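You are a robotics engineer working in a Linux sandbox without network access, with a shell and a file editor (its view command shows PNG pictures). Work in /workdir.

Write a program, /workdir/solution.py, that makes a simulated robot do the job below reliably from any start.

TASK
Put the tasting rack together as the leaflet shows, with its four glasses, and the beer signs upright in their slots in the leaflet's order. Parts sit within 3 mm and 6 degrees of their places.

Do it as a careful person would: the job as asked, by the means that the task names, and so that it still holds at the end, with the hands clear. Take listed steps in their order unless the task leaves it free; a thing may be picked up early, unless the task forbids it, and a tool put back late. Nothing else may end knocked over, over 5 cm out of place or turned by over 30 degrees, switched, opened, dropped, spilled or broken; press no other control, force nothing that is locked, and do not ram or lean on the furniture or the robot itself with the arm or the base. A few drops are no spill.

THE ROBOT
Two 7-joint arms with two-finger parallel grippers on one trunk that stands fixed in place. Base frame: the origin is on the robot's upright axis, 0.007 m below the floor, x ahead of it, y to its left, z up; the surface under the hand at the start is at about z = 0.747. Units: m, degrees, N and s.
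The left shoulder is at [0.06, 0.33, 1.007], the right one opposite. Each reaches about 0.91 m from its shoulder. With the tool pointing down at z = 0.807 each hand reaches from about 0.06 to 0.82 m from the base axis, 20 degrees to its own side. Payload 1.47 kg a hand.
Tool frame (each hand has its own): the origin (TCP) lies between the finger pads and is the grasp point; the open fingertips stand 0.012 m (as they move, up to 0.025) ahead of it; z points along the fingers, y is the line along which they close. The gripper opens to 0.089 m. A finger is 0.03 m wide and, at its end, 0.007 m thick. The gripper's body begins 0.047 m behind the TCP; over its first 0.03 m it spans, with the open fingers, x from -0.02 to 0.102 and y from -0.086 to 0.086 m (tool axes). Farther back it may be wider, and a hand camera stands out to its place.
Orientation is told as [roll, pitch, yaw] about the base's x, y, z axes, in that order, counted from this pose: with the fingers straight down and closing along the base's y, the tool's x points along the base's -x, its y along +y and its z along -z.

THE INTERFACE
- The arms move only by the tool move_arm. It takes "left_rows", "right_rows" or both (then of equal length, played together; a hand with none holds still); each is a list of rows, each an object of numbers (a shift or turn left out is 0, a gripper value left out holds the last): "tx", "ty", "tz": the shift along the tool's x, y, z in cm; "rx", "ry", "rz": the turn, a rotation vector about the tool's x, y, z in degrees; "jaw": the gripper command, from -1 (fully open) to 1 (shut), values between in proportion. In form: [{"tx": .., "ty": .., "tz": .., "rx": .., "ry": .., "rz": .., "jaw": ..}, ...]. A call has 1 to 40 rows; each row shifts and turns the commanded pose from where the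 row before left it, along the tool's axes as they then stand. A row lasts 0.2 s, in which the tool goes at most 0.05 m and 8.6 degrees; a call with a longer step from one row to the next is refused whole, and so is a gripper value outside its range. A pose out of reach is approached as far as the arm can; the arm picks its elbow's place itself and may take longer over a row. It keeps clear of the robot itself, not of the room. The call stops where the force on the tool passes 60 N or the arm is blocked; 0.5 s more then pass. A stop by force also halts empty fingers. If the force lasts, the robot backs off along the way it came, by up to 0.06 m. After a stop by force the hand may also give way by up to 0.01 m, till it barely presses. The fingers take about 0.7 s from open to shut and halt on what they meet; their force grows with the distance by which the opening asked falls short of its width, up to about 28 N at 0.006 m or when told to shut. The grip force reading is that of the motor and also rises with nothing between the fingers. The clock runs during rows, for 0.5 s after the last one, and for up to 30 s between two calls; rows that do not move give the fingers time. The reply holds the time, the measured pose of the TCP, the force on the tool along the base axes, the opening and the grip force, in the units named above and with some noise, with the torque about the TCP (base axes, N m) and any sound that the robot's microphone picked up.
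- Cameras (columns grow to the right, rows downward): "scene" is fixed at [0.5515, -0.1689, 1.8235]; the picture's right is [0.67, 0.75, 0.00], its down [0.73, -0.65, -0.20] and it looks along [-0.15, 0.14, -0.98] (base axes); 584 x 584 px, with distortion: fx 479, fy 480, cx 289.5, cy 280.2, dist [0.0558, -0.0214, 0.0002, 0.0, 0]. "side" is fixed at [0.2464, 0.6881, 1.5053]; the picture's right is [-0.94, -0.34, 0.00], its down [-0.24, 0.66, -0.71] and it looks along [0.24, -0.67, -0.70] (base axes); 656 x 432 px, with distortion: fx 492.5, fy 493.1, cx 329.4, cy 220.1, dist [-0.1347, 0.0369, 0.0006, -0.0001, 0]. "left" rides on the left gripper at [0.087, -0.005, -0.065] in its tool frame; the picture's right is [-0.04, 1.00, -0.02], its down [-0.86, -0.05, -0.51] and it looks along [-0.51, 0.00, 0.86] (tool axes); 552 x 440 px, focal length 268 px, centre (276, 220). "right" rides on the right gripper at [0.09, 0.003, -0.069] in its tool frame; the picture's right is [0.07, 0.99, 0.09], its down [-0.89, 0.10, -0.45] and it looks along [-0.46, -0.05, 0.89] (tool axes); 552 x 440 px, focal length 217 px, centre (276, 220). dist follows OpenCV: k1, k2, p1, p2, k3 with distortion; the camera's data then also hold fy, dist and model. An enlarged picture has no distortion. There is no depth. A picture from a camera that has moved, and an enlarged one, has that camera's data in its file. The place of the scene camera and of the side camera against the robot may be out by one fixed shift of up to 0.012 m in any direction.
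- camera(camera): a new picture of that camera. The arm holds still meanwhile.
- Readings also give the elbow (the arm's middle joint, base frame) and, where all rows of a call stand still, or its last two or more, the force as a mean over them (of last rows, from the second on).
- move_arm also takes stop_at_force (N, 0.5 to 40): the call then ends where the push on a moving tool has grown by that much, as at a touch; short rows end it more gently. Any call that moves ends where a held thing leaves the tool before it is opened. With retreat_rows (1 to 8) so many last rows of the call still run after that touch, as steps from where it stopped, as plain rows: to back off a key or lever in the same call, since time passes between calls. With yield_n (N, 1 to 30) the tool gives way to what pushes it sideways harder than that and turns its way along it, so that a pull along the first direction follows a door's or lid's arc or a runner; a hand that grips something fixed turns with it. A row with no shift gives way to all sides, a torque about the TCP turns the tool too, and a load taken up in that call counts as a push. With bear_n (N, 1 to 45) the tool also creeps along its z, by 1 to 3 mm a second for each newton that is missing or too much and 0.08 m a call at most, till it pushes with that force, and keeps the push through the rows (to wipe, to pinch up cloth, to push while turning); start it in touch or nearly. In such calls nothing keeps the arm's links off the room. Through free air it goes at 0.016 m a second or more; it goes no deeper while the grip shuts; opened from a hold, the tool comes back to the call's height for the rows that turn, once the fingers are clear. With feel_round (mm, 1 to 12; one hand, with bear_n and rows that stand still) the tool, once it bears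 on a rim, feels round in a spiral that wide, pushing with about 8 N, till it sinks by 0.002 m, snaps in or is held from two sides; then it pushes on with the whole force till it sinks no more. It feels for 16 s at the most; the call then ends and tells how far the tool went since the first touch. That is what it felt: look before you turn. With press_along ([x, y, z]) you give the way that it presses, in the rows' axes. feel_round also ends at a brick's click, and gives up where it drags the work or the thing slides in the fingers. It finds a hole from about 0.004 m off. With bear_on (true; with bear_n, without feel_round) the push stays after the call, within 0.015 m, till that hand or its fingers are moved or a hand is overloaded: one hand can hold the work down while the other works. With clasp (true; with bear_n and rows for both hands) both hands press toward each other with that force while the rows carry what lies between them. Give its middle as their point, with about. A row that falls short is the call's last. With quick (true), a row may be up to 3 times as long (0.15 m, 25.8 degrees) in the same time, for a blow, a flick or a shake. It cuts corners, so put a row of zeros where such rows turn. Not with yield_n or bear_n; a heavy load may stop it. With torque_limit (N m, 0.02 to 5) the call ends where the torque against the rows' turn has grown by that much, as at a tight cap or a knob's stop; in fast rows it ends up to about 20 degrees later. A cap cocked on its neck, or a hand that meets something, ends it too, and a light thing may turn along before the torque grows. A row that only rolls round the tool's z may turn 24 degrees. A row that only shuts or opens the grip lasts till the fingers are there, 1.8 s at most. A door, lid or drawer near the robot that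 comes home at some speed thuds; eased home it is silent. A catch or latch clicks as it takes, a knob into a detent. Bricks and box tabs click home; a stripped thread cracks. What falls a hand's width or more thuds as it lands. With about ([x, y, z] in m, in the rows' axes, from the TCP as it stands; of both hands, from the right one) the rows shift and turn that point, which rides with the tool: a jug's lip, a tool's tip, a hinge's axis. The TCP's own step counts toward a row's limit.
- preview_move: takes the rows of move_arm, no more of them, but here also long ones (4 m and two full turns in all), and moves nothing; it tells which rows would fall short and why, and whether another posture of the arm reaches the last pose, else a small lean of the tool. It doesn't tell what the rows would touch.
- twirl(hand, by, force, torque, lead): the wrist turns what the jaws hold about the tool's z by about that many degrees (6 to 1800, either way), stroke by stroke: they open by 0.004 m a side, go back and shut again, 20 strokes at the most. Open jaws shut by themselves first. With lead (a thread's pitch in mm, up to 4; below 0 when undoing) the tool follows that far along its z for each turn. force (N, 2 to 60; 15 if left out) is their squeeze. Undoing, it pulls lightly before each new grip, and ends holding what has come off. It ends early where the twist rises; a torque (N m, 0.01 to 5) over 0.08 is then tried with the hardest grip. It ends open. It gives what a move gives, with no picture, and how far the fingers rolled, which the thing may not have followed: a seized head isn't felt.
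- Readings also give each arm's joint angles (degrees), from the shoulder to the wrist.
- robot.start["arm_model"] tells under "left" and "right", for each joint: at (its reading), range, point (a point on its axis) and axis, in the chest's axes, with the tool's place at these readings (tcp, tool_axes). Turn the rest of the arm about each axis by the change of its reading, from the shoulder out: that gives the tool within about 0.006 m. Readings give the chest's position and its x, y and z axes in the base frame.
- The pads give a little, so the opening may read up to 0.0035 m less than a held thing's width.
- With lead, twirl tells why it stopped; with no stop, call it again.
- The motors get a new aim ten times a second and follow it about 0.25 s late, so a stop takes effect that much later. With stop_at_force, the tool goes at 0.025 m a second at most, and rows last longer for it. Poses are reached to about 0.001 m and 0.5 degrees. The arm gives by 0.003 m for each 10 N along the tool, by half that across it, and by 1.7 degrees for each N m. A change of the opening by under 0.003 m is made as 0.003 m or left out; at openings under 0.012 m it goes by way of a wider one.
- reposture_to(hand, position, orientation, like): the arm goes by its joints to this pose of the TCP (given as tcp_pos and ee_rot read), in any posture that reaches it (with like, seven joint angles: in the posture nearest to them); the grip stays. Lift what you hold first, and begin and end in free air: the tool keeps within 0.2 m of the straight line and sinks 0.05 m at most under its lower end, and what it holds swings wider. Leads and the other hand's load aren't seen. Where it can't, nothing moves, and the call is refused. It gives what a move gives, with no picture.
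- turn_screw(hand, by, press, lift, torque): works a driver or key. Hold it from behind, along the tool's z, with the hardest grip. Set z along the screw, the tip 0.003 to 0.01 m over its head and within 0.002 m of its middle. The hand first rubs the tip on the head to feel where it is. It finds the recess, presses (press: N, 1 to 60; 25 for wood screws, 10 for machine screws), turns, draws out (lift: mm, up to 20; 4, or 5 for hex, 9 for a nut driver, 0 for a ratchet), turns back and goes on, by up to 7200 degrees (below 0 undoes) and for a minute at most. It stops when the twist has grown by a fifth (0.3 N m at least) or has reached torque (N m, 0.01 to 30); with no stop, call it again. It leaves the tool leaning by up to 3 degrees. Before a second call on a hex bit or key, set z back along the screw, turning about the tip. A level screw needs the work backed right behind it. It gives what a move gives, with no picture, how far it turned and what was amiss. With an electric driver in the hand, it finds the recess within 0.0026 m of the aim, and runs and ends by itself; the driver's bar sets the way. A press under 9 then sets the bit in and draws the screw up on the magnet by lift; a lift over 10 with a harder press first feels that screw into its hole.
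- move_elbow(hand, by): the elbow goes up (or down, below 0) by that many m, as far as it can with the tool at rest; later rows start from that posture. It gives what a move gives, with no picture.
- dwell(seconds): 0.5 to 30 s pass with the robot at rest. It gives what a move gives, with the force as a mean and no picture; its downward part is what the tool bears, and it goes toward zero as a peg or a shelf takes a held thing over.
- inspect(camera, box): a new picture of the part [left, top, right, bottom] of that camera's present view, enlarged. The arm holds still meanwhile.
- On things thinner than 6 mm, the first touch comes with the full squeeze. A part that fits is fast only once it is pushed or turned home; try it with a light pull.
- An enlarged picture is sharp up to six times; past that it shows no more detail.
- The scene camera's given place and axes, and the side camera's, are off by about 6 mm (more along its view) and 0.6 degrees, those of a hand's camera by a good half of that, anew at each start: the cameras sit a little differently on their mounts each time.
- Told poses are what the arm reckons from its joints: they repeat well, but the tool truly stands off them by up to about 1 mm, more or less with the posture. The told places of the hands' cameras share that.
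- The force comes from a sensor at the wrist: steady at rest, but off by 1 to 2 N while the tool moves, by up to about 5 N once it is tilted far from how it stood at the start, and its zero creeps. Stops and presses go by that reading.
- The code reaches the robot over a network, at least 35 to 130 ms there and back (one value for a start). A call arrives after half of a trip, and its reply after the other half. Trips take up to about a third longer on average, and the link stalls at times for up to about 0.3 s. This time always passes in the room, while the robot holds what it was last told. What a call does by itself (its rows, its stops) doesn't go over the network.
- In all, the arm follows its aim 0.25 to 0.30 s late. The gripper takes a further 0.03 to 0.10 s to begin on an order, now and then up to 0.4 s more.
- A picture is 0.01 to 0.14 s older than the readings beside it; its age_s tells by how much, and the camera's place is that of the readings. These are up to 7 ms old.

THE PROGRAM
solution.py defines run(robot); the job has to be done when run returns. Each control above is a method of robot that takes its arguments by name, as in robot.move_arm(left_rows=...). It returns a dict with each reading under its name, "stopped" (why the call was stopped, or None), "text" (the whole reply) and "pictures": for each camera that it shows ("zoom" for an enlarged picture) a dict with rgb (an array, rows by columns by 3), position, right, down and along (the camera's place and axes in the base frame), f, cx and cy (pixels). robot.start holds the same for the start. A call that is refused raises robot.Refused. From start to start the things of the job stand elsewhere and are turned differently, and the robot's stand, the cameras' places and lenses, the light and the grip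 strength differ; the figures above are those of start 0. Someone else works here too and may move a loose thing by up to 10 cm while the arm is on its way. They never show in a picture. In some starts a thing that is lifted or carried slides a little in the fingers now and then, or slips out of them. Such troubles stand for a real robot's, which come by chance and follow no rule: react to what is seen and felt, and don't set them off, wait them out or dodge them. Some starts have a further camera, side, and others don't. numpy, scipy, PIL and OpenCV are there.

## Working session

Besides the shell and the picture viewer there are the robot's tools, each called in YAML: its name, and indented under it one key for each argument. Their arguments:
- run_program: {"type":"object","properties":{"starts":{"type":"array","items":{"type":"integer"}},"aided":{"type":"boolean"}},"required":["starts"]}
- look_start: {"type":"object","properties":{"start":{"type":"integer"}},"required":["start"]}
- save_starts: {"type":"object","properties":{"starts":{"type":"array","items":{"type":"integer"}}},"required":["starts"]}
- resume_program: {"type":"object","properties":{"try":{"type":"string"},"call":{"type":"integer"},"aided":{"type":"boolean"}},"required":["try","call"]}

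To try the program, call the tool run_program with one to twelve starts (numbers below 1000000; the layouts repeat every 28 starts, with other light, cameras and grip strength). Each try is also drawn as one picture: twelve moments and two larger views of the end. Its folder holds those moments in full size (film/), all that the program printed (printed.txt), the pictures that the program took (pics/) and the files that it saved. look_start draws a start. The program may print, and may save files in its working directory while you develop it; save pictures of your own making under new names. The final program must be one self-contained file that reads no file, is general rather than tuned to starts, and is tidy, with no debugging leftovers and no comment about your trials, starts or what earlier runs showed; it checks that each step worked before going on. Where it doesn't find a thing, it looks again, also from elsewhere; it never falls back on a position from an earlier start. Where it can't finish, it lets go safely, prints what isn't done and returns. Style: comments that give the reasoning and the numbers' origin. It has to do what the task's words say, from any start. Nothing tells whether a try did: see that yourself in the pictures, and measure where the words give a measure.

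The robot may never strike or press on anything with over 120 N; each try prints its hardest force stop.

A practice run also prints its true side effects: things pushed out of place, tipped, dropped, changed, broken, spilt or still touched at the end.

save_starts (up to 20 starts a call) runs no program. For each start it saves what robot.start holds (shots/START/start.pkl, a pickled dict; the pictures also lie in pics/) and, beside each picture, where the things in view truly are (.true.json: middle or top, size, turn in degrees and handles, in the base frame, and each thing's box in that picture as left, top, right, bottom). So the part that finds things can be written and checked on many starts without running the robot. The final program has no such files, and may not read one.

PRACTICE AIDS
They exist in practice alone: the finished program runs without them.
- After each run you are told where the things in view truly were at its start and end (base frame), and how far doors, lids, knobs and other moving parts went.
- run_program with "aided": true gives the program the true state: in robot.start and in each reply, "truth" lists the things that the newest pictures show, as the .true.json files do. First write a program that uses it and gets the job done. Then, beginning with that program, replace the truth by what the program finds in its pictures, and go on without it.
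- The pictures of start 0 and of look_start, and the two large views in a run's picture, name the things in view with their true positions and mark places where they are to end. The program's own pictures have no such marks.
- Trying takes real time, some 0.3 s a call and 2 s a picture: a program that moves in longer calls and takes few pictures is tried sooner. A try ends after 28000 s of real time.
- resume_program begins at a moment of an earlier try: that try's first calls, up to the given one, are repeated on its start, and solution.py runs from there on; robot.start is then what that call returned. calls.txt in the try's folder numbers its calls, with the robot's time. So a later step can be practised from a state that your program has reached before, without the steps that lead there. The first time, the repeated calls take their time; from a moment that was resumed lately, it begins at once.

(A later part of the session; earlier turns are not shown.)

View /workdir/start0/pics/000_scene.png

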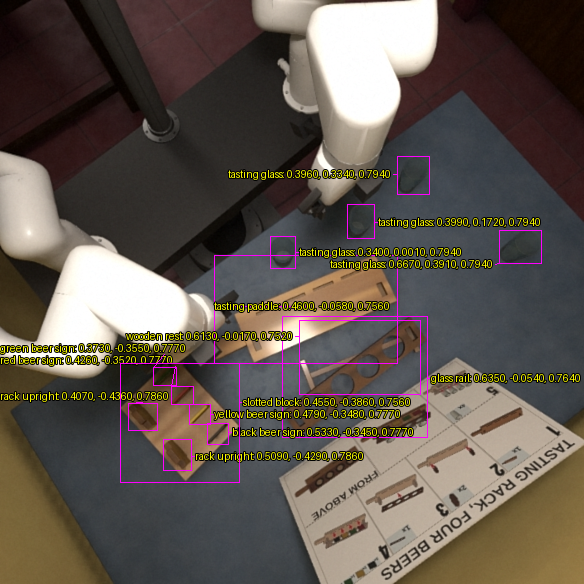

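```bash
cd /workdir && grep -H -B6 -A10 "the glass is not where" runs/*/log.txt | cut -c1-230; grep -H "left the tool" runs/*/log.txt | cut -c1-260; grep -H "paddle is not where" runs/*/log.txt
```

```text
runs/014_start15/log.txt- 181   283   paddle [-0.5  1.2  0.5] [('l', '0.96/25', array([-0.3,  0.1, -0.1])), ('r', '1.00/56', array([0.2, 0.1, 0.1]))]
runs/014_start15/log.txt- 181   283   measure#28 sign [-0.6 -0.2  0.  -0.4  0.   0. ] [('l', '0.92/54'), ('r', '0.97/29')] [0.88 0.78] [-0.5  0.1 -0.7]
runs/014_start15/log.txt- 181   283 SITS sign [-0.3  0.2 -0.2 -0.3  0.  -0.8]
runs/014_start15/log.txt- 181   283 PLAN glass ('1.38', 'left', 'w55', array([ 4., -2., 91.]), array([-0.18,  0.1 , -0.98]))
runs/014_start15/log.txt- 182   290     r 29 [ 0.49  -0.004  0.938] e [ 1.1  0.  -1.3] w88.9 F [-0.1 -0.1  0. ] M [0.01, -0.01, 0.0] spin 53 elb -47 gap 257   
runs/014_start15/log.txt- 183   294     l 17 [0.344 0.229 0.883] e [ 0.8  0.8 -0.3] w88.9 F [-0.3  0.   0.2] M [0.01, -0.05, -0.02] spin 171 elb 40 gap 92   
runs/014_start15/log.txt: 185   294 MISHAP the glass is not where it should be
runs/014_start15/log.txt- 186   295     l 3 [0.345 0.229 0.883] e [ 0.9  0.5 -0.3] w88.9 F [-0.4  0.3  0.3] M [-0.03, -0.06, -0.01] spin 171 elb 40 gap 93   
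runs/014_start15/log.txt- 187   297     l 5 [0.344 0.229 0.984] e [ 0.4  0.4 -1. ] w88.9 F [-0.4  0.1  0.3] M [-0.02, -0.08, -0.01] spin 171 elb 55 gap 90   
runs/014_start15/log.txt- 188   298     l 3 [0.344 0.229 0.983] e [ 0.5  0.2 -0.6] w88.9 F [-0.4 -0.2  0.3] M [0.03, -0.08, -0.02] spin 171 elb 55 gap 90   
runs/014_start15/log.txt- 189   299     r 3 [ 0.49  -0.004  0.938] e [ 1.   0.1 -1.3] w88.9 F [ 0.2 -0.1  0.1] M [0.01, 0.03, 0.0] spin 53 elb -47 gap 90   
runs/014_start15/log.txt- 190   300     r 3 [ 0.49  -0.004  0.938] e [ 1.   0.1 -1.3] w88.9 F [ 0.1 -0.1  0. ] M [0.01, 0.01, 0.0] spin 53 elb -47 gap 90   
runs/014_start15/log.txt- 193   300 find_glasses True 3
runs/014_start15/log.txt- 193   300 PLAN glass ('1.29', 'left', 'w55', array([ 0.,  0., 91.]), array([ 0.,  0., -1.]))
runs/014_start15/log.txt- 194   306     r 7 [0.591 0.023 0.938] e [ 1.2  0.4 -1.3] w88.9 F [ 0.1 -0.2  0. ] M [0.04, 0.02, 0.01] spin 87 elb -48 gap 119   
runs/014_start15/log.txt- 196   310     l 12 [0.326 0.153 0.884] e [ 0.1  0.8 -0.9] w88.9 F [-0.2  0.4  0.5] M [-0.04, -0.03, -0.02] spin 244 elb 16 gap 146   
runs/014_start15/log.txt- 197   310   measure#31 glass [ 0.3 -0.7 -0.1  0.   0.   0. ] [('l', '0.95/100')] [0.9  0.82] [-0.5 -1.1 -0.7]
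runs/013_start6/log.txt: 131   244     r 22 [ 0.626 -0.168  0.916] e [-369.6  206.4  -75.1] w0.0 F [-0.6  0.1  0.2] M [-0.03, -0.09, -0.01] spin 233 elb 30 gap 353  stopped in row 7 (right hand): the held thing left the tool; the commanded pose is now the meas
runs/013_start6/log.txt: 131   244 MISHAP the right arm stopped: stopped in row 7 (right hand): the held thing left the tool; the commanded pose is now the measured one
runs/013_start6/log.txt:<run_path>.Mishap: the right arm stopped: stopped in row 7 (right hand): the held thing left the tool; the commanded pose is now the measured one
runs/014_start12/log.txt: 124   220     r 17 [ 0.454 -0.293  0.858] e [-315.9  148.6  -34. ] w0.0 F [0.  0.3 0.1] M [-0.04, 0.0, -0.01] spin 241 elb -125 gap 280  stopped in row 5 (right hand): the held thing left the tool; the commanded pose is now the measur
runs/014_start12/log.txt: 124   220 MISHAP the right arm stopped: stopped in row 5 (right hand): the held thing left the tool; the commanded pose is now the measured one
runs/014_start12/log.txt:<run_path>.Mishap: the right arm stopped: stopped in row 5 (right hand): the held thing left the tool; the commanded pose is now the measured one
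runs/017_start23/log.txt:  47   106     l 22 [0.401 0.039 0.883] e [ -0.9 230.4 -48.4] w0.0 F [ 0.3 -0.1 -0.2] M [0.03, 0.06, -0.01] spin 211 elb 7 edge 411 j3 40 gap 242  stopped in row 12 (left hand): the held thing left the tool; the comma ['heard: thud']
runs/017_start23/log.txt:  47   106 MISHAP the left arm stopped: stopped in row 12 (left hand): the held thing left the tool; the commanded pose is now the measured one
runs/015_start19/log.txt: 175   271 MISHAP the paddle is not where it was
runs/015_start19/log.txt:    raise Mishap("the paddle is not where it was")
runs/015_start19/log.txt:<run_path>.Mishap: the paddle is not where it was
runs/016_start8/log.txt: 449  1158 MISHAP the paddle is not where it was
```

```bash
cd /workdir && sed -n 1,120p runs/017_start23/log.txt | cut -c1-220
```

```text
   1     1     repost l [-45.761  -9.631  24.209 116.072   4.12   72.77  156.91 ] [-43.9  -9.8  22.4 116.4   3.9  72.5 157.1] [0.468 0.475 1.029]
   2     3     repost l [-19.621  -8.72   -0.    116.095  -0.     72.627 158.   ] [-20.7  -9.    1.  116.5   0.2  72.2 157.7] [0.468 0.476 1.029]
   2     3 first_look#0 True 3 
   3     9     l 16 [0.469 0.189 0.97 ] e [-0.6 -0.2 -0.9] w88.8 F [-0.3  0.2 -0.1] M [0.0, -0.02, -0.01] spin 273 elb -2 edge 346 j3 9 gap 74   
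   5    13     r 14 [ 0.42  -0.25   1.015] e [-0.2 -0.4 -0. ] w88.8 F [0.  0.3 0.1] M [-0.05, 0.0, 0.01] spin 270 elb 2 edge 46 j3 -1 gap 290   
   6    16     l 13 [0.43  0.097 0.974] e [ 0.7  0.6 -0.8] w88.8 F [-0.2  0.1 -0.2] M [0.0, 0.0, -0.02] spin 228 elb 11 edge 352 j3 22 gap 152   
   8    18     repost l [ 31.553   7.056  -0.    105.337   1.29   84.053  47.62 ] [ 27.1   7.1   4.7 105.3   0.8  84.   48.1] [0.43  0.097 0.974]
   9    21     l 15 [0.354 0.11  0.996] e [-0.6  0.7 -0.4] w88.8 F [0.1 0.  0. ] M [0.0, -0.01, -0.04] spin 161 elb -1 edge 281 j3 -1 gap 142   
  11    25     l 14 [0.396 0.092 0.973] e [ 0.1 -0.1 -0.2] w88.8 F [-0.2  0.1  0.2] M [-0.04, -0.02, -0.01] spin 105 elb 1 edge 401 j3 4 gap 96   
  13    28     l 8 [0.42  0.25  1.017] e [-0.3  0.2 -0.5] w88.8 F [-0.1  0.   0. ] M [0.01, -0.02, -0.02] spin 90 elb 41 edge 332 j3 -20 gap 245   
  14    30     r 11 [0.518 0.027 0.938] e [-0.4  0.3  1. ] w88.8 F [-0.2  0.4  0.6] M [-0.08, -0.05, 0.0] spin 303 elb 8 edge 146 j3 8 gap 73   
  16    32     repost l [ 12.509 -21.329  -0.    129.907   0.     71.124 -90.103] [ 13.3 -21.3  -0.7 129.9  -0.2  71.2 -89.9] [0.42  0.25  1.017]
  17    36     l 15 [0.42  0.25  1.016] e [ 0.1 -0.3  0.1] w88.8 F [0.  0.  0.1] M [0.0, 0.0, -0.01] spin 180 elb -22 edge 375 j3 11 gap 95   
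  18    39     r 13 [0.338 0.025 0.969] e [-0.3  0.8 -0.4] w88.8 F [ 0.  -0.9 -0.1] M [0.11, -0.02, 0.04] spin 213 elb -28 edge 57 j3 23 gap 85   
  20    41     repost r [ 51.91  -21.245   0.    151.641   2.463  17.053 -34.436] [ 51.9 -21.2   0.1 151.6   2.5  17.  -34.3] [0.338 0.025 0.969]
  21    44     l 15 [0.42  0.25  1.017] e [ 0.2  0.1 -0.3] w88.8 F [ 0.2 -0.2 -0.1] M [0.03, 0.03, 0.0] spin 270 elb -50 edge 393 j3 23 gap 113   
  22    48     r 15 [0.457 0.058 0.984] e [-0.6 -0.   0. ] w88.8 F [-0.1  1.1  0.1] M [-0.17, -0.02, 0.03] spin 146 elb -2 edge 211 j3 -2 gap 46   
  24    50     repost l [ 12.494 -21.014  -0.    129.539  -0.     71.576  90.083] [ 13.  -21.1  -0.3 129.7  -0.3  71.5  90.3] [0.42  0.25  1.017]
  25    52     l 6 [0.42  0.35  1.016] e [ 0.5  0.2 -0. ] w88.8 F [ 0.  -0.2  0. ] M [0.04, -0.01, -0.01] spin 270 elb 15 edge 315 j3 -7 gap 153   
  26    55     r 14 [0.389 0.115 1.002] e [ 0.7  0.2 -0.2] w88.8 F [ 0.  -0.1 -0.7] M [-0.03, -0.04, 0.0] spin 63 elb -3 edge 199 j3 -10 gap 65   
  27    55 gauged True 11 size 0.9119 z 0.7364 wob [0.2 0.1 0.2 0.  0.  0. ]
  28    58     l 11 [0.462 0.541 1.036] e [-0.4  0.3  0.5] w88.8 F [ 0.1 -0.3 -0.1] M [0.04, 0.0, -0.02] spin 302 elb 6 edge 165 j3 -16 gap 130   
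  30    62     r 11 [ 0.544 -0.186  1.036] e [-0.3 -0.4  0.2] w88.8 F [0.3 0.2 0.1] M [-0.04, 0.04, -0.01] spin 58 elb -11 edge 100 j3 -28 gap 406   
  32    62 find_holder#1 True 6 ('block', array([ 0.359, -0.192,  0.753]), 'lean 0', [('l', '0.00/0'), ('r', '0.95/43'), ('s', '0.88/36'), ('l', '1.00/9'), ('r', '0.85/41'), ('s', '0.92/36')], array([ 0.4, -0.4, -0.2]))
  32    62 find_rail#2 True 6 
  32    62 find_glasses#3 True 6 
  33    62 leaflet ('scene', False) [[26.0, 24.0, 22.0], [63.0, 25.0, 23.0], [30.0, 42.0, 25.0], [89.0, 63.0, 21.0]]
  34    78     repost r [ 16.519   5.047   0.     99.547   0.094  75.361 121.503] [ 25.6   5.1  -9.5  99.5   0.9  75.4 120.9] [ 0.544 -0.185  1.037]
  35    80     r 8 [ 0.361 -0.16   0.956] e [0.6 0.6 0.5] w88.8 F [ 0.1  0.  -0.2] M [0.0, 0.01, -0.01] spin 61 elb 3 edge 50 j3 -2 gap 377   
  36    80 colours [[172.0, 136.0, 47.0], [66.0, 93.0, 62.0], [134.0, 63.0, 65.0], [61.0, 58.0, 59.0]]
  36    80 PLAN upright 2.92 left w11 (180, 0) [ 0.  0. 51.] from [ 0.402 -0.238  0.753] to [0.4   0.27  0.753] paddle 
  37    83     r 10 [ 0.626 -0.12   1.066] e [ 0.  -0.3  0.3] w88.8 F [-0.1  0.1  0.1] M [-0.03, -0.03, -0.01] spin 100 elb -6 edge 150 j3 -6 gap 394   
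  38    84     repost l [-27.814  -4.787  -0.    110.844   0.198  74.063 121.919] [-21.9  -4.8  -5.7 110.9  -0.3  74.1 122.3] [0.462 0.541 1.036]
  39    90     l 25 [ 0.402 -0.238  0.849] e [-0.2 -0.3 -0.3] w88.8 F [-0.1  0.5 -0.1] M [-0.06, 0.0, -0.01] spin 234 elb 28 edge 147 j3 31 gap 48   
  41    90   block#5 [-0.1 -0.7 -0. ] [('l', '0.99/138'), ('r', '0.95/45')] [array([ 0.1,  0.1, -0.5]), array([0.1, 0.1, 0. ])]
  41    90   measure#6 upright [ 0.2 -0.2 -0.1 -0.3 -0.1  1.8] [('l', '0.97/44'), ('r', '0.87/35')] [-0.4  0.  -0.8]
  42    92     l 4 [ 0.402 -0.238  0.849] e [ 0.5 -0.1 -0.3] w26.7 F [ 0.   0.2 -0.1] M [-0.03, 0.01, -0.02] spin 236 elb 28 edge 148 j3 31 gap 49   
  43    95     l 12 [ 0.402 -0.238  0.803] e [0.1 0.  0.1] w26.7 F [0. 0. 0.] M [-0.01, 0.0, -0.01] spin 236 elb 30 edge 147 j3 29 gap 73 {'stop_at_force': 6}  
  44    96     l 3 [ 0.402 -0.238  0.804] e [ 0.2 -0.3 -0.7] w11.2 F [-0.2  0.4 -0.2] M [0.04, -0.02, -0.01] spin 236 elb 30 edge 148 j3 29 gap 73   
  45    98     l 4 [ 0.402 -0.237  0.825] e [ 0.2 -0.3 -0.8] w11.2 F [ 0.1 -0.2 -0.3] M [0.02, 0.01, -0.02] spin 236 elb 31 edge 148 j3 32 gap 67 {'stop_at_force': 20}  
  46   103     r 23 [ 0.55  -0.35   1.017] e [ 0.   0.3 -0.9] w88.8 F [0.2 0.1 0. ] M [-0.02, 0.02, 0.0] spin 270 elb -1 edge -4 j3 -2 gap 54   
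  47   106     l 22 [0.401 0.039 0.883] e [ -0.9 230.4 -48.4] w0.0 F [ 0.3 -0.1 -0.2] M [0.03, 0.06, -0.01] spin 211 elb 7 edge 411 j3 40 gap 242  stopped in row 12 (left hand): the held thing left the tool; the comma ['
  47   106 MISHAP the left arm stopped: stopped in row 12 (left hand): the held thing left the tool; the commanded pose is now the measured one
  48   108     l 3 [0.4   0.039 0.883] e [-0.3  0.2  0.4] w9.9 F [-0.1 -0.1 -0.1] M [0.03, -0.02, -0.01] spin 211 elb 7 edge 411 j3 40 gap 242   
  49   110     l 6 [0.4   0.04  0.939] e [-0.7 -0.6 -0.6] w9.9 F [ 0.1 -0.1 -0.2] M [0.02, 0.01, -0.02] spin 211 elb -8 edge 411 j3 39 gap 224   
  50   111     l 3 [0.4   0.04  0.939] e [-0.2  0.1 -0.3] w88.3 F [ 0.  -0.3 -0.4] M [0.05, 0.0, -0.02] spin 211 elb -8 edge 411 j3 39 gap 223   
  51   113     repost l [ 20.517  -2.732  19.671 124.771   1.231  57.62   30.4  ] [ 17.3  -2.8  22.9 124.8   1.4  57.6  30.3] [0.4   0.04  0.939]
  52   114     repost l [ 40.435  -2.569   0.    124.772   0.14   57.61   31.249] [ 34.3  -2.6   6.1 124.8   0.4  57.6  31.1] [0.4   0.04  0.938]
  54   120     r 25 [ 0.452 -0.154  0.927] e [-0.4  0.2 -0.3] w88.8 F [0.4 0.1 0.1] M [-0.02, 0.04, 0.0] spin 81 elb -6 edge 101 j3 16 gap 67   
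  58   120    guess#7 0.35 [0.41  0.035 0.832] lean 1 [('l', '0.30/78'), ('r', '0.41/84')] [68.7 87.8 86.8]
  58   120 find_part False upright [0.4   0.039 0.832]
  60   120 resting#8 (array([0.4  , 0.039, 0.736]), 0.09)
  62   120    guess#9 0.31 [0.466 0.054 0.765] lean 1 [('l', '0.31/53'), ('r', '0.35/57')] [125.8 107.   20. ]
  64   120    guess#10 0.38 [0.467 0.016 0.765] lean 1 [('l', '0.36/51'), ('r', '0.46/60')] [126.1  68.9  19.8]
  66   120    guess#11 0.38 [0.467 0.122 0.765] lean 1 [('l', '0.40/86'), ('r', '0.39/40')] [125.8 174.6  20.5]
  68   120    guess#12 0.34 [0.466 0.127 0.748] lean 1 [('l', '0.40/70'), ('r', '0.30/53')] [125.  180.6   2.8]
  70   120    guess#13 0.39 [0.478 0.031 0.748] lean 1 [('l', '0.13/28'), ('r', '0.55/59')] [136.9  84.    3.6]
  72   120    guess#14 0.43 [0.477 0.069 0.748] lean 1 [('l', '0.32/33'), ('r', '0.52/61')] [136.6 121.8   3.4]
  74   120    guess#15 0.44 [0.422 0.007 0.757] lean 91 [('l', '0.50/49'), ('r', '0.43/92')] [100.3  60.1  -6.9]
  75   129     repost r [ 24.13   -4.793  -0.    129.223   0.027  55.677  99.124] [ 21.6  -4.8   2.5 129.3   0.3  55.6  98.9] [ 0.452 -0.154  0.927]
  77   129    guess#16 0.36 [0.445 0.018 0.757] lean 91 [('l', '0.47/44'), ('r', '0.31/93')] [103.9  51.9  -7.5]
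  77   129 find_part False upright [0.4   0.039 0.832]
  79   129 resting#17 (array([0.4  , 0.039, 0.736]), 0.2)
  80   142     l 9 [0.539 0.247 0.956] e [0.3 0.1 0.1] w88.3 F [ 0.  -0.3 -0.2] M [0.04, 0.0, 0.0] spin 205 elb -3 edge 267 j3 -8 gap 259   
  81   142    guess#18 0.39 [0.546 0.243 0.748] lean 1 [('l', '0.41/103')] [205.3 295.9   3.4]
  83   142    guess#19 0.39 [0.466 0.15  0.748] lean 1 [('l', '0.38/122'), ('r', '0.46/43')] [124.6 202.8   2.7]
  85   142    guess#20 0.39 [0.465 0.191 0.747] lean 1 [('l', '0.38/112'), ('r', '0.44/40')] [123.7 244.1   1.8]
  87   142    guess#21 0.38 [0.477 0.111 0.768] lean 1 [('l', '0.40/93'), ('r', '0.39/62')] [136.6 163.9  23.5]
  90   142    guess#22 0.42 [0.466 0.071 0.763] lean 2 [('l', '0.32/76'), ('r', '0.58/66'), ('s', '0.37/43')] [125.3 124.4  17.7]
  92   142    guess#23 0.40 [0.41  0.121 0.766] lean 1 [('l', '0.39/94'), ('r', '0.43/91')] [ 69.  173.6  21.2]
  93   148     l 10 [0.403 0.006 0.957] e [-0.1  1.  -0.3] w88.3 F [ 0.  -0.3 -0.1] M [0.04, 0.0, -0.01] spin 208 elb 0 edge 393 j3 9 gap 37   
  95   148    guess#24 0.39 [0.385 0.005 0.758] lean 90 [('l', '0.45/79'), ('r', '0.36/125')] [63.1 58.1 -6.1]
  96   152     l 13 [0.606 0.036 0.956] e [-1.3 -0.5  0.6] w88.3 F [-0.2 -0.1 -0.2] M [0.04, -0.04, -0.02] spin 118 elb 14 edge 244 j3 11 gap 79   
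  98   152    guess#25 0.44 [0.58  0.033 0.742] lean 90 [('l', '0.57/58'), ('r', '0.33/49')] [258.1  87.6 -22.1]
  98   152 find_part False upright [0.4   0.039 0.832]
 100   152    guess#26 0.34 [ 0.405 -0.236  0.754] lean 1 [('r', '0.39/61'), ('s', '0.32/58')] [96.1 -6.1  0.5]
 101   156     l 11 [0.4   0.27  0.957] e [-0.3  0.6 -0.1] w88.3 F [-0.1 -0.3 -0.3] M [0.05, -0.02, -0.01] spin 115 elb -5 edge 355 j3 2 gap 239   
 102   156    guess#27 0.32 [0.403 0.264 0.753] lean 1 [('l', '0.34/93')] [ 62.1 316.5   8.2]
 102   156 find_part False upright [0.4   0.039 0.832]
 102   156 resting#28 (array([0.575, 0.162, 0.736]), np.float64(0.72807977548813))
 103   156    guess#29 0.00 [0.821 0.046 0.742] lean 90 [('s', '0.00/0')] [499.4  98.8 -22. ]
 104   194     r 35 [ 0.678 -0.099  0.955] e [-0.2  0.4  1.2] w88.8 F [-0.1  0.1 -0.1] M [-0.03, -0.03, -0.01] spin 324 elb 29 edge 131 j3 23 gap 228   
 106   194    guess#30 0.40 [ 0.937 -0.168  0.749] lean 3 [('r', '0.43/93'), ('s', '0.00/0')] [ 596.8 -114.2    4.6]
 107   195     repost r [  20.475   41.858    0.      58.888    0.019   79.623 -144.319] [  19.9   41.8    1.    58.9   -0.5   79.7 -144.1] [ 0.678 -0.099  0.956]
 108   198     r 9 [ 0.454 -0.189  0.956] e [-0.1  0.   0.6] w88.8 F [0.  0.  0.1] M [-0.01, -0.02, 0.0] spin 295 elb 0 edge 86 j3 -0 gap 230   
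 110   198    guess#31 0.32 [ 0.455 -0.187  0.765] lean 0 [('r', '0.32/94'), ('s', '0.34/61')] [146.4  42.6  10.9]
 112   208     r 41 [ 0.71  -0.292  0.957] e [ 0.1 -0.1 -0.1] w88.8 F [0. 0. 0.] M [-0.01, -0.01, -0.01] spin 27 elb -40 edge 49 j3 -27 gap 349   
 114   208    guess#32 0.35 [ 0.946 -0.157  0.749] lean 13 [('r', '0.40/94'), ('s', '0.00/4')] [ 600.3 -103.9    3.3]
 115   209     repost r [  3.367  38.46   -0.     64.396  -0.04   77.018 153.485] [  4.2  38.6  -1.3  64.2   0.5  77.2 153.3] [ 0.71  -0.292  0.957]
 117   209    guess#33 0.42 [ 0.82  -0.13   0.743] lean 90 [('r', '0.39/96'), ('s', '0.70/12')] [496.8 -82.6 -21.1]
 119   209    guess#34 0.35 [ 0.909 -0.193  0.747] lean 2 [('r', '0.47/97'), ('s', '0.24/59')] [ 569.  -139.9    2.6]
 121   209    guess#35 0.37 [ 0.913 -0.175  0.741] lean 91 [('r', '0.42/94'), ('s', '0.32/22')] [ 590.7 -124.1  -23. ]
 122   213     l 7 [0.472 0.13  0.957] e [ 1.  -0.9 -0.7] w88.3 F [ 0.1  0.  -0.4] M [0.01, 0.0, -0.01] spin 116 elb -1 edge 375 j3 11 gap 281   
 123   213    guess#36 0.28 [0.465 0.132 0.765] lean 2 [('l', '0.30/64')] [125.  185.   19.9]
 123   213 find_part False upright [0.4   0.039 0.832]
 124   217     l 14 [0.551 0.251 1.017] e [ 0.5 -0.7 -0.3] w88.3 F [ 0.2 -0.5 -0.2] M [0.08, 0.01, -0.03] spin 180 elb 1 edge 255 j3 3 gap 394   
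 126   220     l 11 [0.419 0.47  1.016] e [-0.2  0.8 -0.1] w88.3 F [ 0.3 -0.4 -0.4] M [0.07, 0.04, -0.02] spin 90 elb 28 edge 214 j3 -17 gap 402   
 128   220 resting#37 (array([0.575, 0.162, 0.736]), np.float64(0.72807977548813))
 129   251     repost l [-21.44  -17.854   0.    126.94    0.318  70.816 -90.156] [-18.2 -17.8  -2.8 127.   -0.6  70.8 -89.3] [0.419 0.47  1.016]
 130   251    guess#38 0.00 [0.821 0.046 0.742] lean 90 [('s', '0.00/0')] [499.4  98.8 -22. ]
 132   251    guess#39 0.43 [ 0.933 -0.17   0.745] lean 12 [('r', '0.49/63'), ('s', '0.31/8')] [ 594.4 -113.8   -0.2]
 133   255     r 10 [ 0.422 -0.247  0.956] e [ 1.3 -0.5  0.6] w88.8 F [0.  0.  0.1] M [-0.01, -0.01, 0.0] spin 62 elb -6 edge 64 j3 4 gap 404   
 135   255    guess#40 0.27 [ 0.417 -0.262  0.758] lean 91 [('r', '0.29/79'), ('s', '0.27/63')] [109.4 -12.7 -15.2]
 136   258     r 10 [ 0.71  -0.29   0.956] e [-0.8  1.4  0.3] w88.8 F [ 0.1 -0.2 -0.2] M [0.02, 0.0, -0.01] spin 27 elb -3 edge 40 j3 -2 gap 403   
 138   258    guess#41 0.40 [ 0.947 -0.156  0.748] lean 1 [('r', '0.43/96'), ('s', '0.00/0')] [ 606.3 -103.     3.4]
 140   258    guess#42 0.40 [ 0.821 -0.122  0.742] lean 91 [('r', '0.42/95'), ('s', '0.00/0')] [499.2 -72.4 -22.5]
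 141   266     r 33 [ 0.318 -0.199  0.957] e [-1.3 -0.6 -0.6] w88.8 F [-0.2 -0.1 -0.1] M [0.02, -0.04, 0.0] spin 228 elb -16 edge 45 j3 5 gap 356   
 143   266    guess#43 0.33 [ 0.312 -0.183  0.76 ] lean 89 [('r', '0.40/68'), ('s', '0.29/57')] [  0.4  28.2 -12.9]
 144   266    guess#44 0.39 [ 0.408 -0.246  0.755] lean 95 [('r', '0.42/72')] [117.7 -15.9 -19.6]
 145   266    guess#45 0.74 [ 0.424 -0.26   0.737] lean 91 [('r', '1.00/17')] [116.4 -10.5 -36.8]
 145   266 find_part True upright [ 0.424 -0.26   0.737]
 145   266 MISHAP no hand can bring the upright to its place
 146   274     r 11 [ 0.424 -0.259  0.957] e [ 0.1  1.1 -0.1] w88.8 F [-0.3  0.  -0.1] M [-0.02, -0.04, -0.01] spin 304 elb 26 edge 46 j3 -15 gap 404   
 148   279     l 22 [ 0.476 -0.066  0.927] e [ 0.2  0.5 -0.7] w88.3 F [ 0.2  0.  -0.3] M [0.01, 0.04, -0.02] spin 299 elb 43 edge 345 j3 40 gap 65   
 151   280     repost r [  11.019  -18.226    0.     137.237    0.1     61.052 -124.223] [  12.1  -18.3   -1.   137.3   -0.3   61.  -124. ] [ 0.424 -0.259  0.956]
 154   280    guess#46 0.40 [ 0.425 -0.261  0.737] lean 92 [('l', '0.32/8'), ('r', '0.27/25'), ('s', '0.78/14')] [117.8 -11.6 -37. ]
 154   280 find_part False upright [ 0.424 -0.26   0.737]
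 157   280 resting#47 (array([ 0.424, -0.26 ,  0.736]), 0.09)
 160   280    guess#48 0.32 [ 0.41  -0.181  0.758] lean 91 [('l', '0.32/59'), ('r', '0.43/38'), ('s', '0.23/28')] [102.4  67.8 -15.9]
 163   280    guess#49 0.35 [ 0.449 -0.178  0.749] lean 2 [('l', '0.45/74'), ('r', '0.36/52'), ('s', '0.25/50')] [140.7  51.5  -5.2]
```

```bash
cd /workdir && ls runs/017_start6 && head -c 1500 runs/017_start6/calls.txt; echo; cat dev/ik.py | head -60; grep -n "elb 1[0-9][0-9]" -B8 runs/017_start6/log.txt | cut -c1-200 | head -60
```

```text
calls.txt
film
film.png
log.txt
pics
printed.txt
rec.pkl
solution.py
1 1.2 s reposture_to
2 2.5 s reposture_to
3 3.6 s reposture_to
4 4.8 s reposture_to
5 10.8 s move_arm
6 11.0 s inspect
7 14.3 s move_arm
8 14.4 s inspect
9 18.3 s move_arm
10 18.4 s inspect
11 21.9 s move_arm
12 22.0 s inspect
13 23.3 s reposture_to
14 25.7 s move_arm
15 28.3 s move_arm
16 28.4 s inspect
17 32.3 s move_arm
18 35.5 s move_arm
19 35.6 s inspect
20 36.9 s reposture_to
21 40.7 s move_arm
22 44.5 s move_arm
23 44.6 s inspect
24 46.0 s reposture_to
25 48.0 s move_arm
26 51.0 s move_arm
27 51.1 s inspect
28 58.5 s move_arm
29 58.6 s camera
30 62.0 s move_arm
31 62.1 s camera
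32 62.2 s camera
33 76.1 s inspect
34 77.5 s reposture_to
35 79.6 s move_arm
36 79.7 s inspect
37 82.2 s move_arm
38 83.4 s reposture_to
39 87.8 s move_arm
40 87.9 s inspect
41 88.0 s inspect
42 89.6 s move_arm
43 92.7 s move_arm
44 94.3 s move_arm
45 95.9 s move_arm
46 97.1 s reposture_to
47 102.5 s move_arm
48 108.3 s move_arm
49 109.6 s reposture_to
50 111.0 s reposture_to
51 116.2 s move_arm
52 116.3 s inspect
53 116.5 s inspect
54 118.1 s move_arm
55 121.1 s move_arm
56 122.5 s move_arm
57 124.3 s move_arm
58 126.2 s move_arm
59 126.2 s inspect
60 126.3 s inspect
61 131.4 s move_arm
62 134.7 s move_arm
63 134.8 s inspect
64 134.9 s inspect
65 136.5 s move_arm
66 139.5 s move_arm
67 141.1 s move_arm
68 142.7 s move_arm
69 147.0 s move_arm
70 147.2 s inspect
71 147.3 s inspect
72 149.0 s move_arm
73 152.0 s move_arm
74 153.4 s move_arm
75 155.2 s move_arm
76 157.0 s move_arm
77 157.1 s inspec
exec(open('/workdir/dev/lib.py').read())
def chain(m,q):
    T=frame((0,0,1.007)); cols=[]
    for a,p,at,qq in zip(m['axis'],m['point'],m['at'],q):
        cols.append((apply(T,p),T[:3,:3]@a)); T=T@frame(p)@turn(np.array(a)*(qq-at)*DEG)@frame(-np.array(p))
    T=T@frame(m['tcp'],np.array(m['tool_axes']).T)
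    return T,np.array([np.r_[np.cross(a,T[:3,3]-p),a] for p,a in cols]).T
def sim(m,q,poses):
    q=q.copy()
    for tool in poses:
        for _ in range(3):
            T,J=chain(m,q)
            e=np.r_[tool[:3,3]-T[:3,3],Rotation.from_matrix(tool[:3,:3]@T[:3,:3].T).as_rotvec()]
            q+=np.linalg.lstsq(J,e,rcond=1e-3)[0]/DEG*(0.5 if _==0 else 1)
    return q
np.set_printoptions(precision=0)
for run in sys.argv[1:]:
    M,L=pickle.load(open(rundir(run)+'/moves.pkl','rb'))
    for side,q0,poses,q1,r in L[:60]:
        if np.abs(q1-q0).max()>12: print(side[0],len(poses),q0,q1,'pred err',(sim(M[side],q0,poses)-q1)[[0,2]],r or '')
34-  39    88     l 19 [ 0.494 -0.244  0.867] e [-0.9  0.3 -0.2] w88.8 F [ 0.2 -0.1 -0.1] M [0.01, 0.03, 0.0] spin 211 elb 10 edge 197 j3 9 gap 35   
35-  41    88   block#5 [-0.4 -0.4  0.2] [('l', '0.82/77'), ('r', '0.92/114')] [array([-0.3, -0.1,  0.1]), array([ 0.1, -0.1, -0.3])]
36-  41    88   measure#6 upright [-0.2 -0.2 -0.2  0.   0.2 -1.6] [('l', '0.79/58'), ('r', '0.83/80')] [-0.7 -0.2 -0.2]
37-  42    90     l 4 [ 0.494 -0.244  0.867] e [-0.7  0.1 -0.3] w28.9 F [ 0.1 -0.2 -0.1] M [0.01, 0.02, 0.0] spin 210 elb 10 edge 198 j3 9 gap 34   
38-  43    93     l 12 [ 0.495 -0.244  0.82 ] e [-0.2 -0.   1.1] w28.9 F [ 0.  -0.1  0.1] M [0.01, 0.01, 0.01] spin 210 elb 11 edge 198 j3 8 gap 36 {'stop_at_force': 6}  
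39-  44    94     l 3 [ 0.494 -0.244  0.822] e [-0.   0.1 -0.8] w12.9 F [ 0.6 -0.2  1.8] M [-0.03, 0.06, 0.01] spin 210 elb 10 edge 198 j3 9 gap 37   
40-  45    96     l 5 [ 0.494 -0.244  0.841] e [-0.8  0.2  0.3] w12.9 F [-0.1  0.  -0.3] M [-0.01, 0.0, 0.0] spin 210 elb 10 edge 198 j3 9 gap 40 {'stop_at_force': 20}  
41-  46    97     repost r [ -2.441   2.169   0.    104.058   0.107  73.575  89.706] [ 14.4   2.3 -17.2 104.    0.8  73.6  89.2] [ 0.55  -0.351  1.03 ]
42:  47   102     r 23 [ 0.3   -0.47   1.029] e [ 0.2 -0.3  0.6] w88.8 F [ 0.2  0.2 -0.4] M [-0.02, 0.02, 0.0] spin 270 elb 179 edge -34 j3 -35 gap 106   
```

```bash
cd /workdir && ls runs/*/moves.pkl; for r in $(ls runs/*/moves.pkl | head -2); do n=$(echo $r | sed -E 's/runs\/0*([0-9]+)_start([0-9]+).*/\1_\2/'); python3 dev/ik.py $n | head -32; done
```

```text
runs/015_start19/moves.pkl
runs/015_start20/moves.pkl
r 17 [   8.   -8.   -1.  117.   -0.   70. -173.] [  2.   2.  -4. 106.   0.  71. -90.] pred err [-0.  0.] 
l 12 [  25.  -12.    0.  117.    0.   75. -155.] [ 44.  37.   6.  66. -30.  86. -76.] pred err [ 0. -1.] 
l 16 [ 44.  37.   6.  66. -30.  86. -76.] [ 36. -16.  -3. 148.  -1.  15. -31.] pred err [ 1. -1.] 
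l 16 [ 36. -16.  -3. 148.  -1.  15. -31.] [37. 38. -2. 65.  1. 88. 44.] pred err [ 0. -1.] 
l 14 [37. 38. -2. 65.  1. 88. 44.] [ 21.  35. -10.  72.  31.  85.  81.] pred err [-1.  2.] 
r 11 [  2.   2.  -4. 106.   0.  71. -90.] [   1.   41.    9.   68.   19.   82. -122.] pred err [ 1. -1.] 
r 14 [   1.   41.    9.   68.   19.   82. -122.] [ 26.  -2.  11. 127.  -6.  26. -21.] pred err [ 1. -1.] 
l 9 [ 21.  35. -10.  72.  31.  85.  81.] [ 27.  30. -16.  84.   9.  67.  70.] pred err [ 0. -0.] 
r 15 [ 26.  -2.  11. 127.  -6.  26. -21.] [31. 34.  5. 70. -2. 87. 42.] pred err [ 0. -0.] 
r 15 [31. 34.  5. 70. -2. 87. 42.] [ 50.  24. -11.  83. -20.  79. 123.] pred err [ 0. -0.] 
l 9 [ 27.  30. -16.  84.   9.  67.  70.] [ 17.  25. -23.  74.   9.  82.  70.] pred err [ 0. -0.] 
r 13 [ 50.  24. -11.  83. -20.  79. 123.] [ 12.  30. -23.  68.  12.  84. 110.] pred err [ 1. -1.] 
r 7 [ 12.  30. -23.  68.  12.  84. 110.] [ 19.  11. -24. 107.   5.  63. 112.] pred err [ 0. -0.] 
l 7 [ 17.  25. -22.  74.   9.  82.  70.] [ 18.  25. -19.  92.   9.  64.  57.] pred err [ 0. -0.] 
r 21 [ 19.  11. -24. 106.   5.  63. 112.] [  4.  12. -15. 124.   4.  45. -15.] pred err [ 1. -1.] 
r 24 [  3.  14. -14. 126.   5.  41. -18.] [41. 47.  3. 70. -3. 62. 25.] pred err [-1.  2.] 
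l 10 [ 18.  25. -19.  92.   9.  64.  57.] [ 28.  -2. -22. 104.  -1.  78. 111.] pred err [ 1. -1.] 
r 17 [41. 45.  4. 69. -3. 66. 25.] [ -1.  28.  -9. 100.   5.  53. -14.] pred err [ 1. -1.] 
r 18 [  1.  30. -11. 101.   7.  49. -15.] [18. 36. -1. 90.  0. 54. -3.] pred err [ 1. -1.] 
r 6 [18. 33. -1. 90.  1. 57. -3.] [18. 28. -1. 80.  1. 71. -3.] pred err [ 0. -0.] 
l 12 [ 28.  -2. -22. 104.  -1.  78. 111.] [ 31.  47. -12.  56.   9.  78.  81.] pred err [-1.  2.] 
r 14 [18. 28. -1. 80.  1. 71. -3.] [ -2.   6.   1. 134.   0.  40. -93.] pred err [ 1. -1.] 
r 15 [ -2.   9.   1. 135.   0.  36. -94.] [ 15.  27.   8. 107.  -5.  46. -85.] pred err [-2.  2.] 
r 14 [  20.  -19.   -0.  119.    0.   80. -160.] [  5. -47.   9. 146.   7.  80. -98.] pred err [-0.  0.] 
l 12 [  29.   -7.   -1.  118.   -0.   69. -152.] [ 47.  30.   5.  76. -29.  83. -74.] pred err [ 1. -1.] 
l 15 [ 47.  30.   5.  76. -29.  83. -74.] [ 40.  -8.   1. 129.  -6.  29. -21.] pred err [ 1. -1.] 
l 16 [ 40.  -8.   1. 129.  -6.  29. -21.] [38. 31. -4. 73.  3. 87. 43.] pred err [ 1. -1.] 
l 14 [38. 31. -4. 73.  3. 87. 43.] [ 26.  34. -10.  70.  31.  87.  92.] pred err [ 0. -1.] 
r 13 [  6. -47.   9. 146.   7.  80. -98.] [   6.   35.    6.   74.   21.   82. -124.] pred err [-0.  1.] 
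l 12 [ 26.  34. -10.  70.  31.  87.  92.] [ 30.  33. -13.  77.   8.  71.  46.] pred err [-2.  2.] 
r 14 [   6.   35.    6.   74.   21.   82. -124.] [ 25.  -8.  15. 130.  -1.  28. -25.] pred err [ 1. -1.] 
l 8 [ 30.  33. -13.  77.   8.  71.  47.] [ 31.  26. -20.  89.   9.  67.  70.] pred err [ 0. -0.] 
r 16 [ 25.  -8.  15. 130.  -1.  28. -25.] [29. 34.  9. 69. -4. 91. 45.] pred err [ 0. -0.] 
r 14 [29. 34.  9. 69. -4. 91. 45.] [ 48.  16.  -2.  90. -24.  80. 126.] pred err [ 0. -0.] 
l 14 [ 31.  26. -20.  89.   9.  67.  70.] [ 24.  18. -36.  84.  11.  81. 122.] pred err [ 1. -1.] 
r 13 [ 48.  16.  -2.  90. -24.  80. 126.] [ 14.  19. -22.  81.   7.  82. 113.] pred err [ 1. -1.] 
r 7 [ 14.  19. -22.  81.   7.  82. 113.] [ 13.   7. -24. 109.   3.  65. 108.] pred err [ 0. -0.] 
l 9 [ 24.  18. -36.  84.  11.  81. 122.] [ 34.  -5. -31. 127.  -3.  58. 124.] pred err [ 1. -1.] 
r 21 [ 13.   7. -24. 109.   3.  65. 108.] [  4.   1. -24. 138.  10.  30. -31.] pred err [ 1. -1.] 
r 26 [  4.   5. -23. 139.  14.  27. -33.] [ 46.  51.  -2.  63. -11.  61.  65.] pred err [-2.  3.] 
l 8 [ 34.  -5. -30. 127.  -3.  58. 124.] [ 30.   3. -34. 104.   2.  74.  89.] pred err [ 1. -1.] 
r 19 [ 45.  51.  -1.  59. -10.  65.  64.] [ -8.  24.  -8. 103.   4.  54. -20.] pred err [ 0. -0.] 
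r 19 [ -8.  26.  -7. 104.   4.  50. -20.] [ 17.  12.   5. 123.  -1.  45.  38.] pred err [ 1. -1.] 
l 10 [ 30.   3. -34. 104.   2.  74.  89.] [ 23. -52. -18. 145. -14.  86. 108.] pred err [ 0. -0.] 
r 16 [ 17.  10.   5. 121.  -1.  49.  38.] [  8.  52.  15.  64. -13.  66. -50.] pred err [-0.  0.] 
r 17 [  8.  54.  15.  65. -14.  63. -50.] [ 17.  31.  20.  94. -12.  57. -34.] pred err [-0.  0.] 
l 11 [ 16. -50. -14. 145. -11.  84. 103.] [ 26.  -6.   6. 129.   1.  57. 136.] pred err [ 2. -1.] 
r 14 [ 17.  29.  20.  93. -12.  59. -34.] [ -16.   -1.    7.  138.    0.   43. -102.] pred err [-1.  1.] 
r 19 [ -16.    3.    7.  139.   -0.   39. -101.] [  6.  13.  25. 125.  -8.  43. -38.] pred err [-2.  2.] 
```

```bash
cd /workdir && ls runs/017_start23/film runs/017_start6/film | head -40; cat dev/mont.py; python3 - <<'E'
import json,glob
d=json.load(open(sorted(glob.glob('/workdir/shots/0/pics/*scene.true.json'))[0]))
for t in (d if isinstance(d,list) else d.values()): print(t)
E
```

```text
runs/017_start23/film:
00_0s.png
01_55s.png
02_110s.png
03_209s.png
04_373s.png
05_552s.png
06_710s.png
07_860s.png
08_995s.png
09_1139s.png
10_1299s.png
11_1478s.png

runs/017_start6/film:
00_0s.png
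01_28s.png
02_51s.png
03_82s.png
04_108s.png
05_139s.png
06_163s.png
07_207s.png
08_262s.png
09_332s.png
10_421s.png
11_471s.png
import sys
from PIL import Image, ImageDraw
def mont(files,cols=3,out='/workdir/dev/m.png',w=None,rot=0):
    ims=[Image.open(f).convert('RGB') if isinstance(f,str) else Image.fromarray(f) for f in files]
    if rot: ims=[i.rotate(rot,expand=True) for i in ims]
    if w: ims=[i.resize((w,int(i.height*w/i.width)),Image.LANCZOS) for i in ims]
    W=max(i.width for i in ims); H=max(i.height for i in ims)
    M=Image.new('RGB',(W*min(cols,len(ims)),H*((len(ims)+cols-1)//cols)))
    for k,i in enumerate(ims):
        M.paste(i,(W*(k%cols),H*(k//cols)))
        if isinstance(files[k],str): ImageDraw.Draw(M).text((W*(k%cols)+2,H*(k//cols)+2),'/'.join(files[k].replace('/pics','').split('/')[-2:]),fill=(255,255,0))
    M.save(out)
if __name__=='__main__':
    a=sys.argv[1:]; kw={}
    while a[0].startswith('-'):
        kw[a[0][1:]]=int(a[1]); a=a[2:]
    mont(a,**kw)
0.0
[{'name': 'tasting paddle', 'centre': [0.46, -0.058, 0.756], 'size': [0.422, 0.113, 0.019], 'yaw': -108.0, 'tilt': 0, 'foot_top_z': [0.747, 0.765], 'box': [214, 255, 397, 363]}, {'name': 'rack upright', 'centre': [0.407, -0.436, 0.786], 'size': [0.012, 0.06, 0.068], 'yaw': 94.0, 'tilt': 0, 'foot_top_z': [0.752, 0.82], 'box': [128, 403, 157, 430]}, {'name': 'rack upright', 'centre': [0.509, -0.429, 0.786], 'size': [0.012, 0.06, 0.068], 'yaw': 92.0, 'tilt': 0, 'foot_top_z': [0.752, 0.82], 'box': [163, 439, 191, 470]}, {'name': 'glass rail', 'centre': [0.635, -0.054, 0.764], 'size': [0.34, 0.06, 0.012], 'yaw': -95.0, 'tilt': 10, 'foot_top_z': [0.747, 0.781], 'box': [282, 316, 427, 437]}, {'name': 'tasting glass', 'centre': [0.34, 0.001, 0.794], 'size': [0.054, 0.053, 0.095], 'yaw': 124.0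, 'tilt': 0, 'foot_top_z': [0.747, 0.842], 'box': [270, 236, 295, 268]}, {'name': 'tasting glass', 'centre': [0.396, 0.334, 0.794], 'size': [0.054, 0.053, 0.095], 'yaw': 171.0, 'tilt': 0, 'foot_top_z': [0.747, 0.842], 'box': [397, 156, 429, 194]}, {'name': 'tasting glass', 'centre': [0.399, 0.172, 0.794], 'size': [0.054, 0.053, 0.095], 'yaw': -103.0, 'tilt': 0, 'foot_top_z': [0.747, 0.842], 'box': [347, 204, 374, 238]}, {'name': 'tasting glass', 'centre': [0.667, 0.391, 0.794], 'size': [0.054, 0.053, 0.095], 'yaw': 123.0, 'tilt': 0, 'foot_top_z': [0.747, 0.842], 'box': [499, 230, 541, 263]}, {'name': 'red beer sign', 'centre': [0.426, -0.352, 0.777], 'size': [0.047, 0.005, 0.043], 'yaw': 94.0, 'tilt': 0, 'foot_top_z': [0.756, 0.799], 'box': [171, 386, 193, 404]}, {'name': 'green beer sign', 'centre': [0.373, -0.355, 0.777], 'size': [0.047, 0.005, 0.043], 'yaw': 94.0, 'tilt': 0, 'foot_top_z': [0.756, 0.799], 'box': [153, 367, 176, 385]}, {'name': 'yellow beer sign', 'centre': [0.479, -0.348, 0.777], 'size': [0.047, 0.005, 0.043], 'yaw': 94.0, 'tilt': 0, 'foot_top_z': [0.756, 0.799], 'box': [189, 404, 210, 424]}, {'name': 'black beer sign', 'centre': [0.533, -0.345, 0.777], 'size': [0.047, 0.005, 0.043], 'yaw': 94.0, 'tilt': 0, 'foot_top_z': [0.756, 0.799], 'box': [207, 423, 228, 444]}, {'name': 'slotted block', 'centre': [0.455, -0.386, 0.756], 'size': [0.148, 0.202, 0.019], 'yaw': -86.0, 'tilt': 0, 'foot_top_z': [0.747, 0.765], 'box': [120, 363, 239, 482]}, {'name': 'wooden rest', 'centre': [0.613, -0.017, 0.752], 'size': [0.251, 0.074, 0.011], 'yaw': -110.0, 'tilt': 0, 'foot_top_z': [0.747, 0.758], 'box': [299, 320, 420, 394]}]
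```

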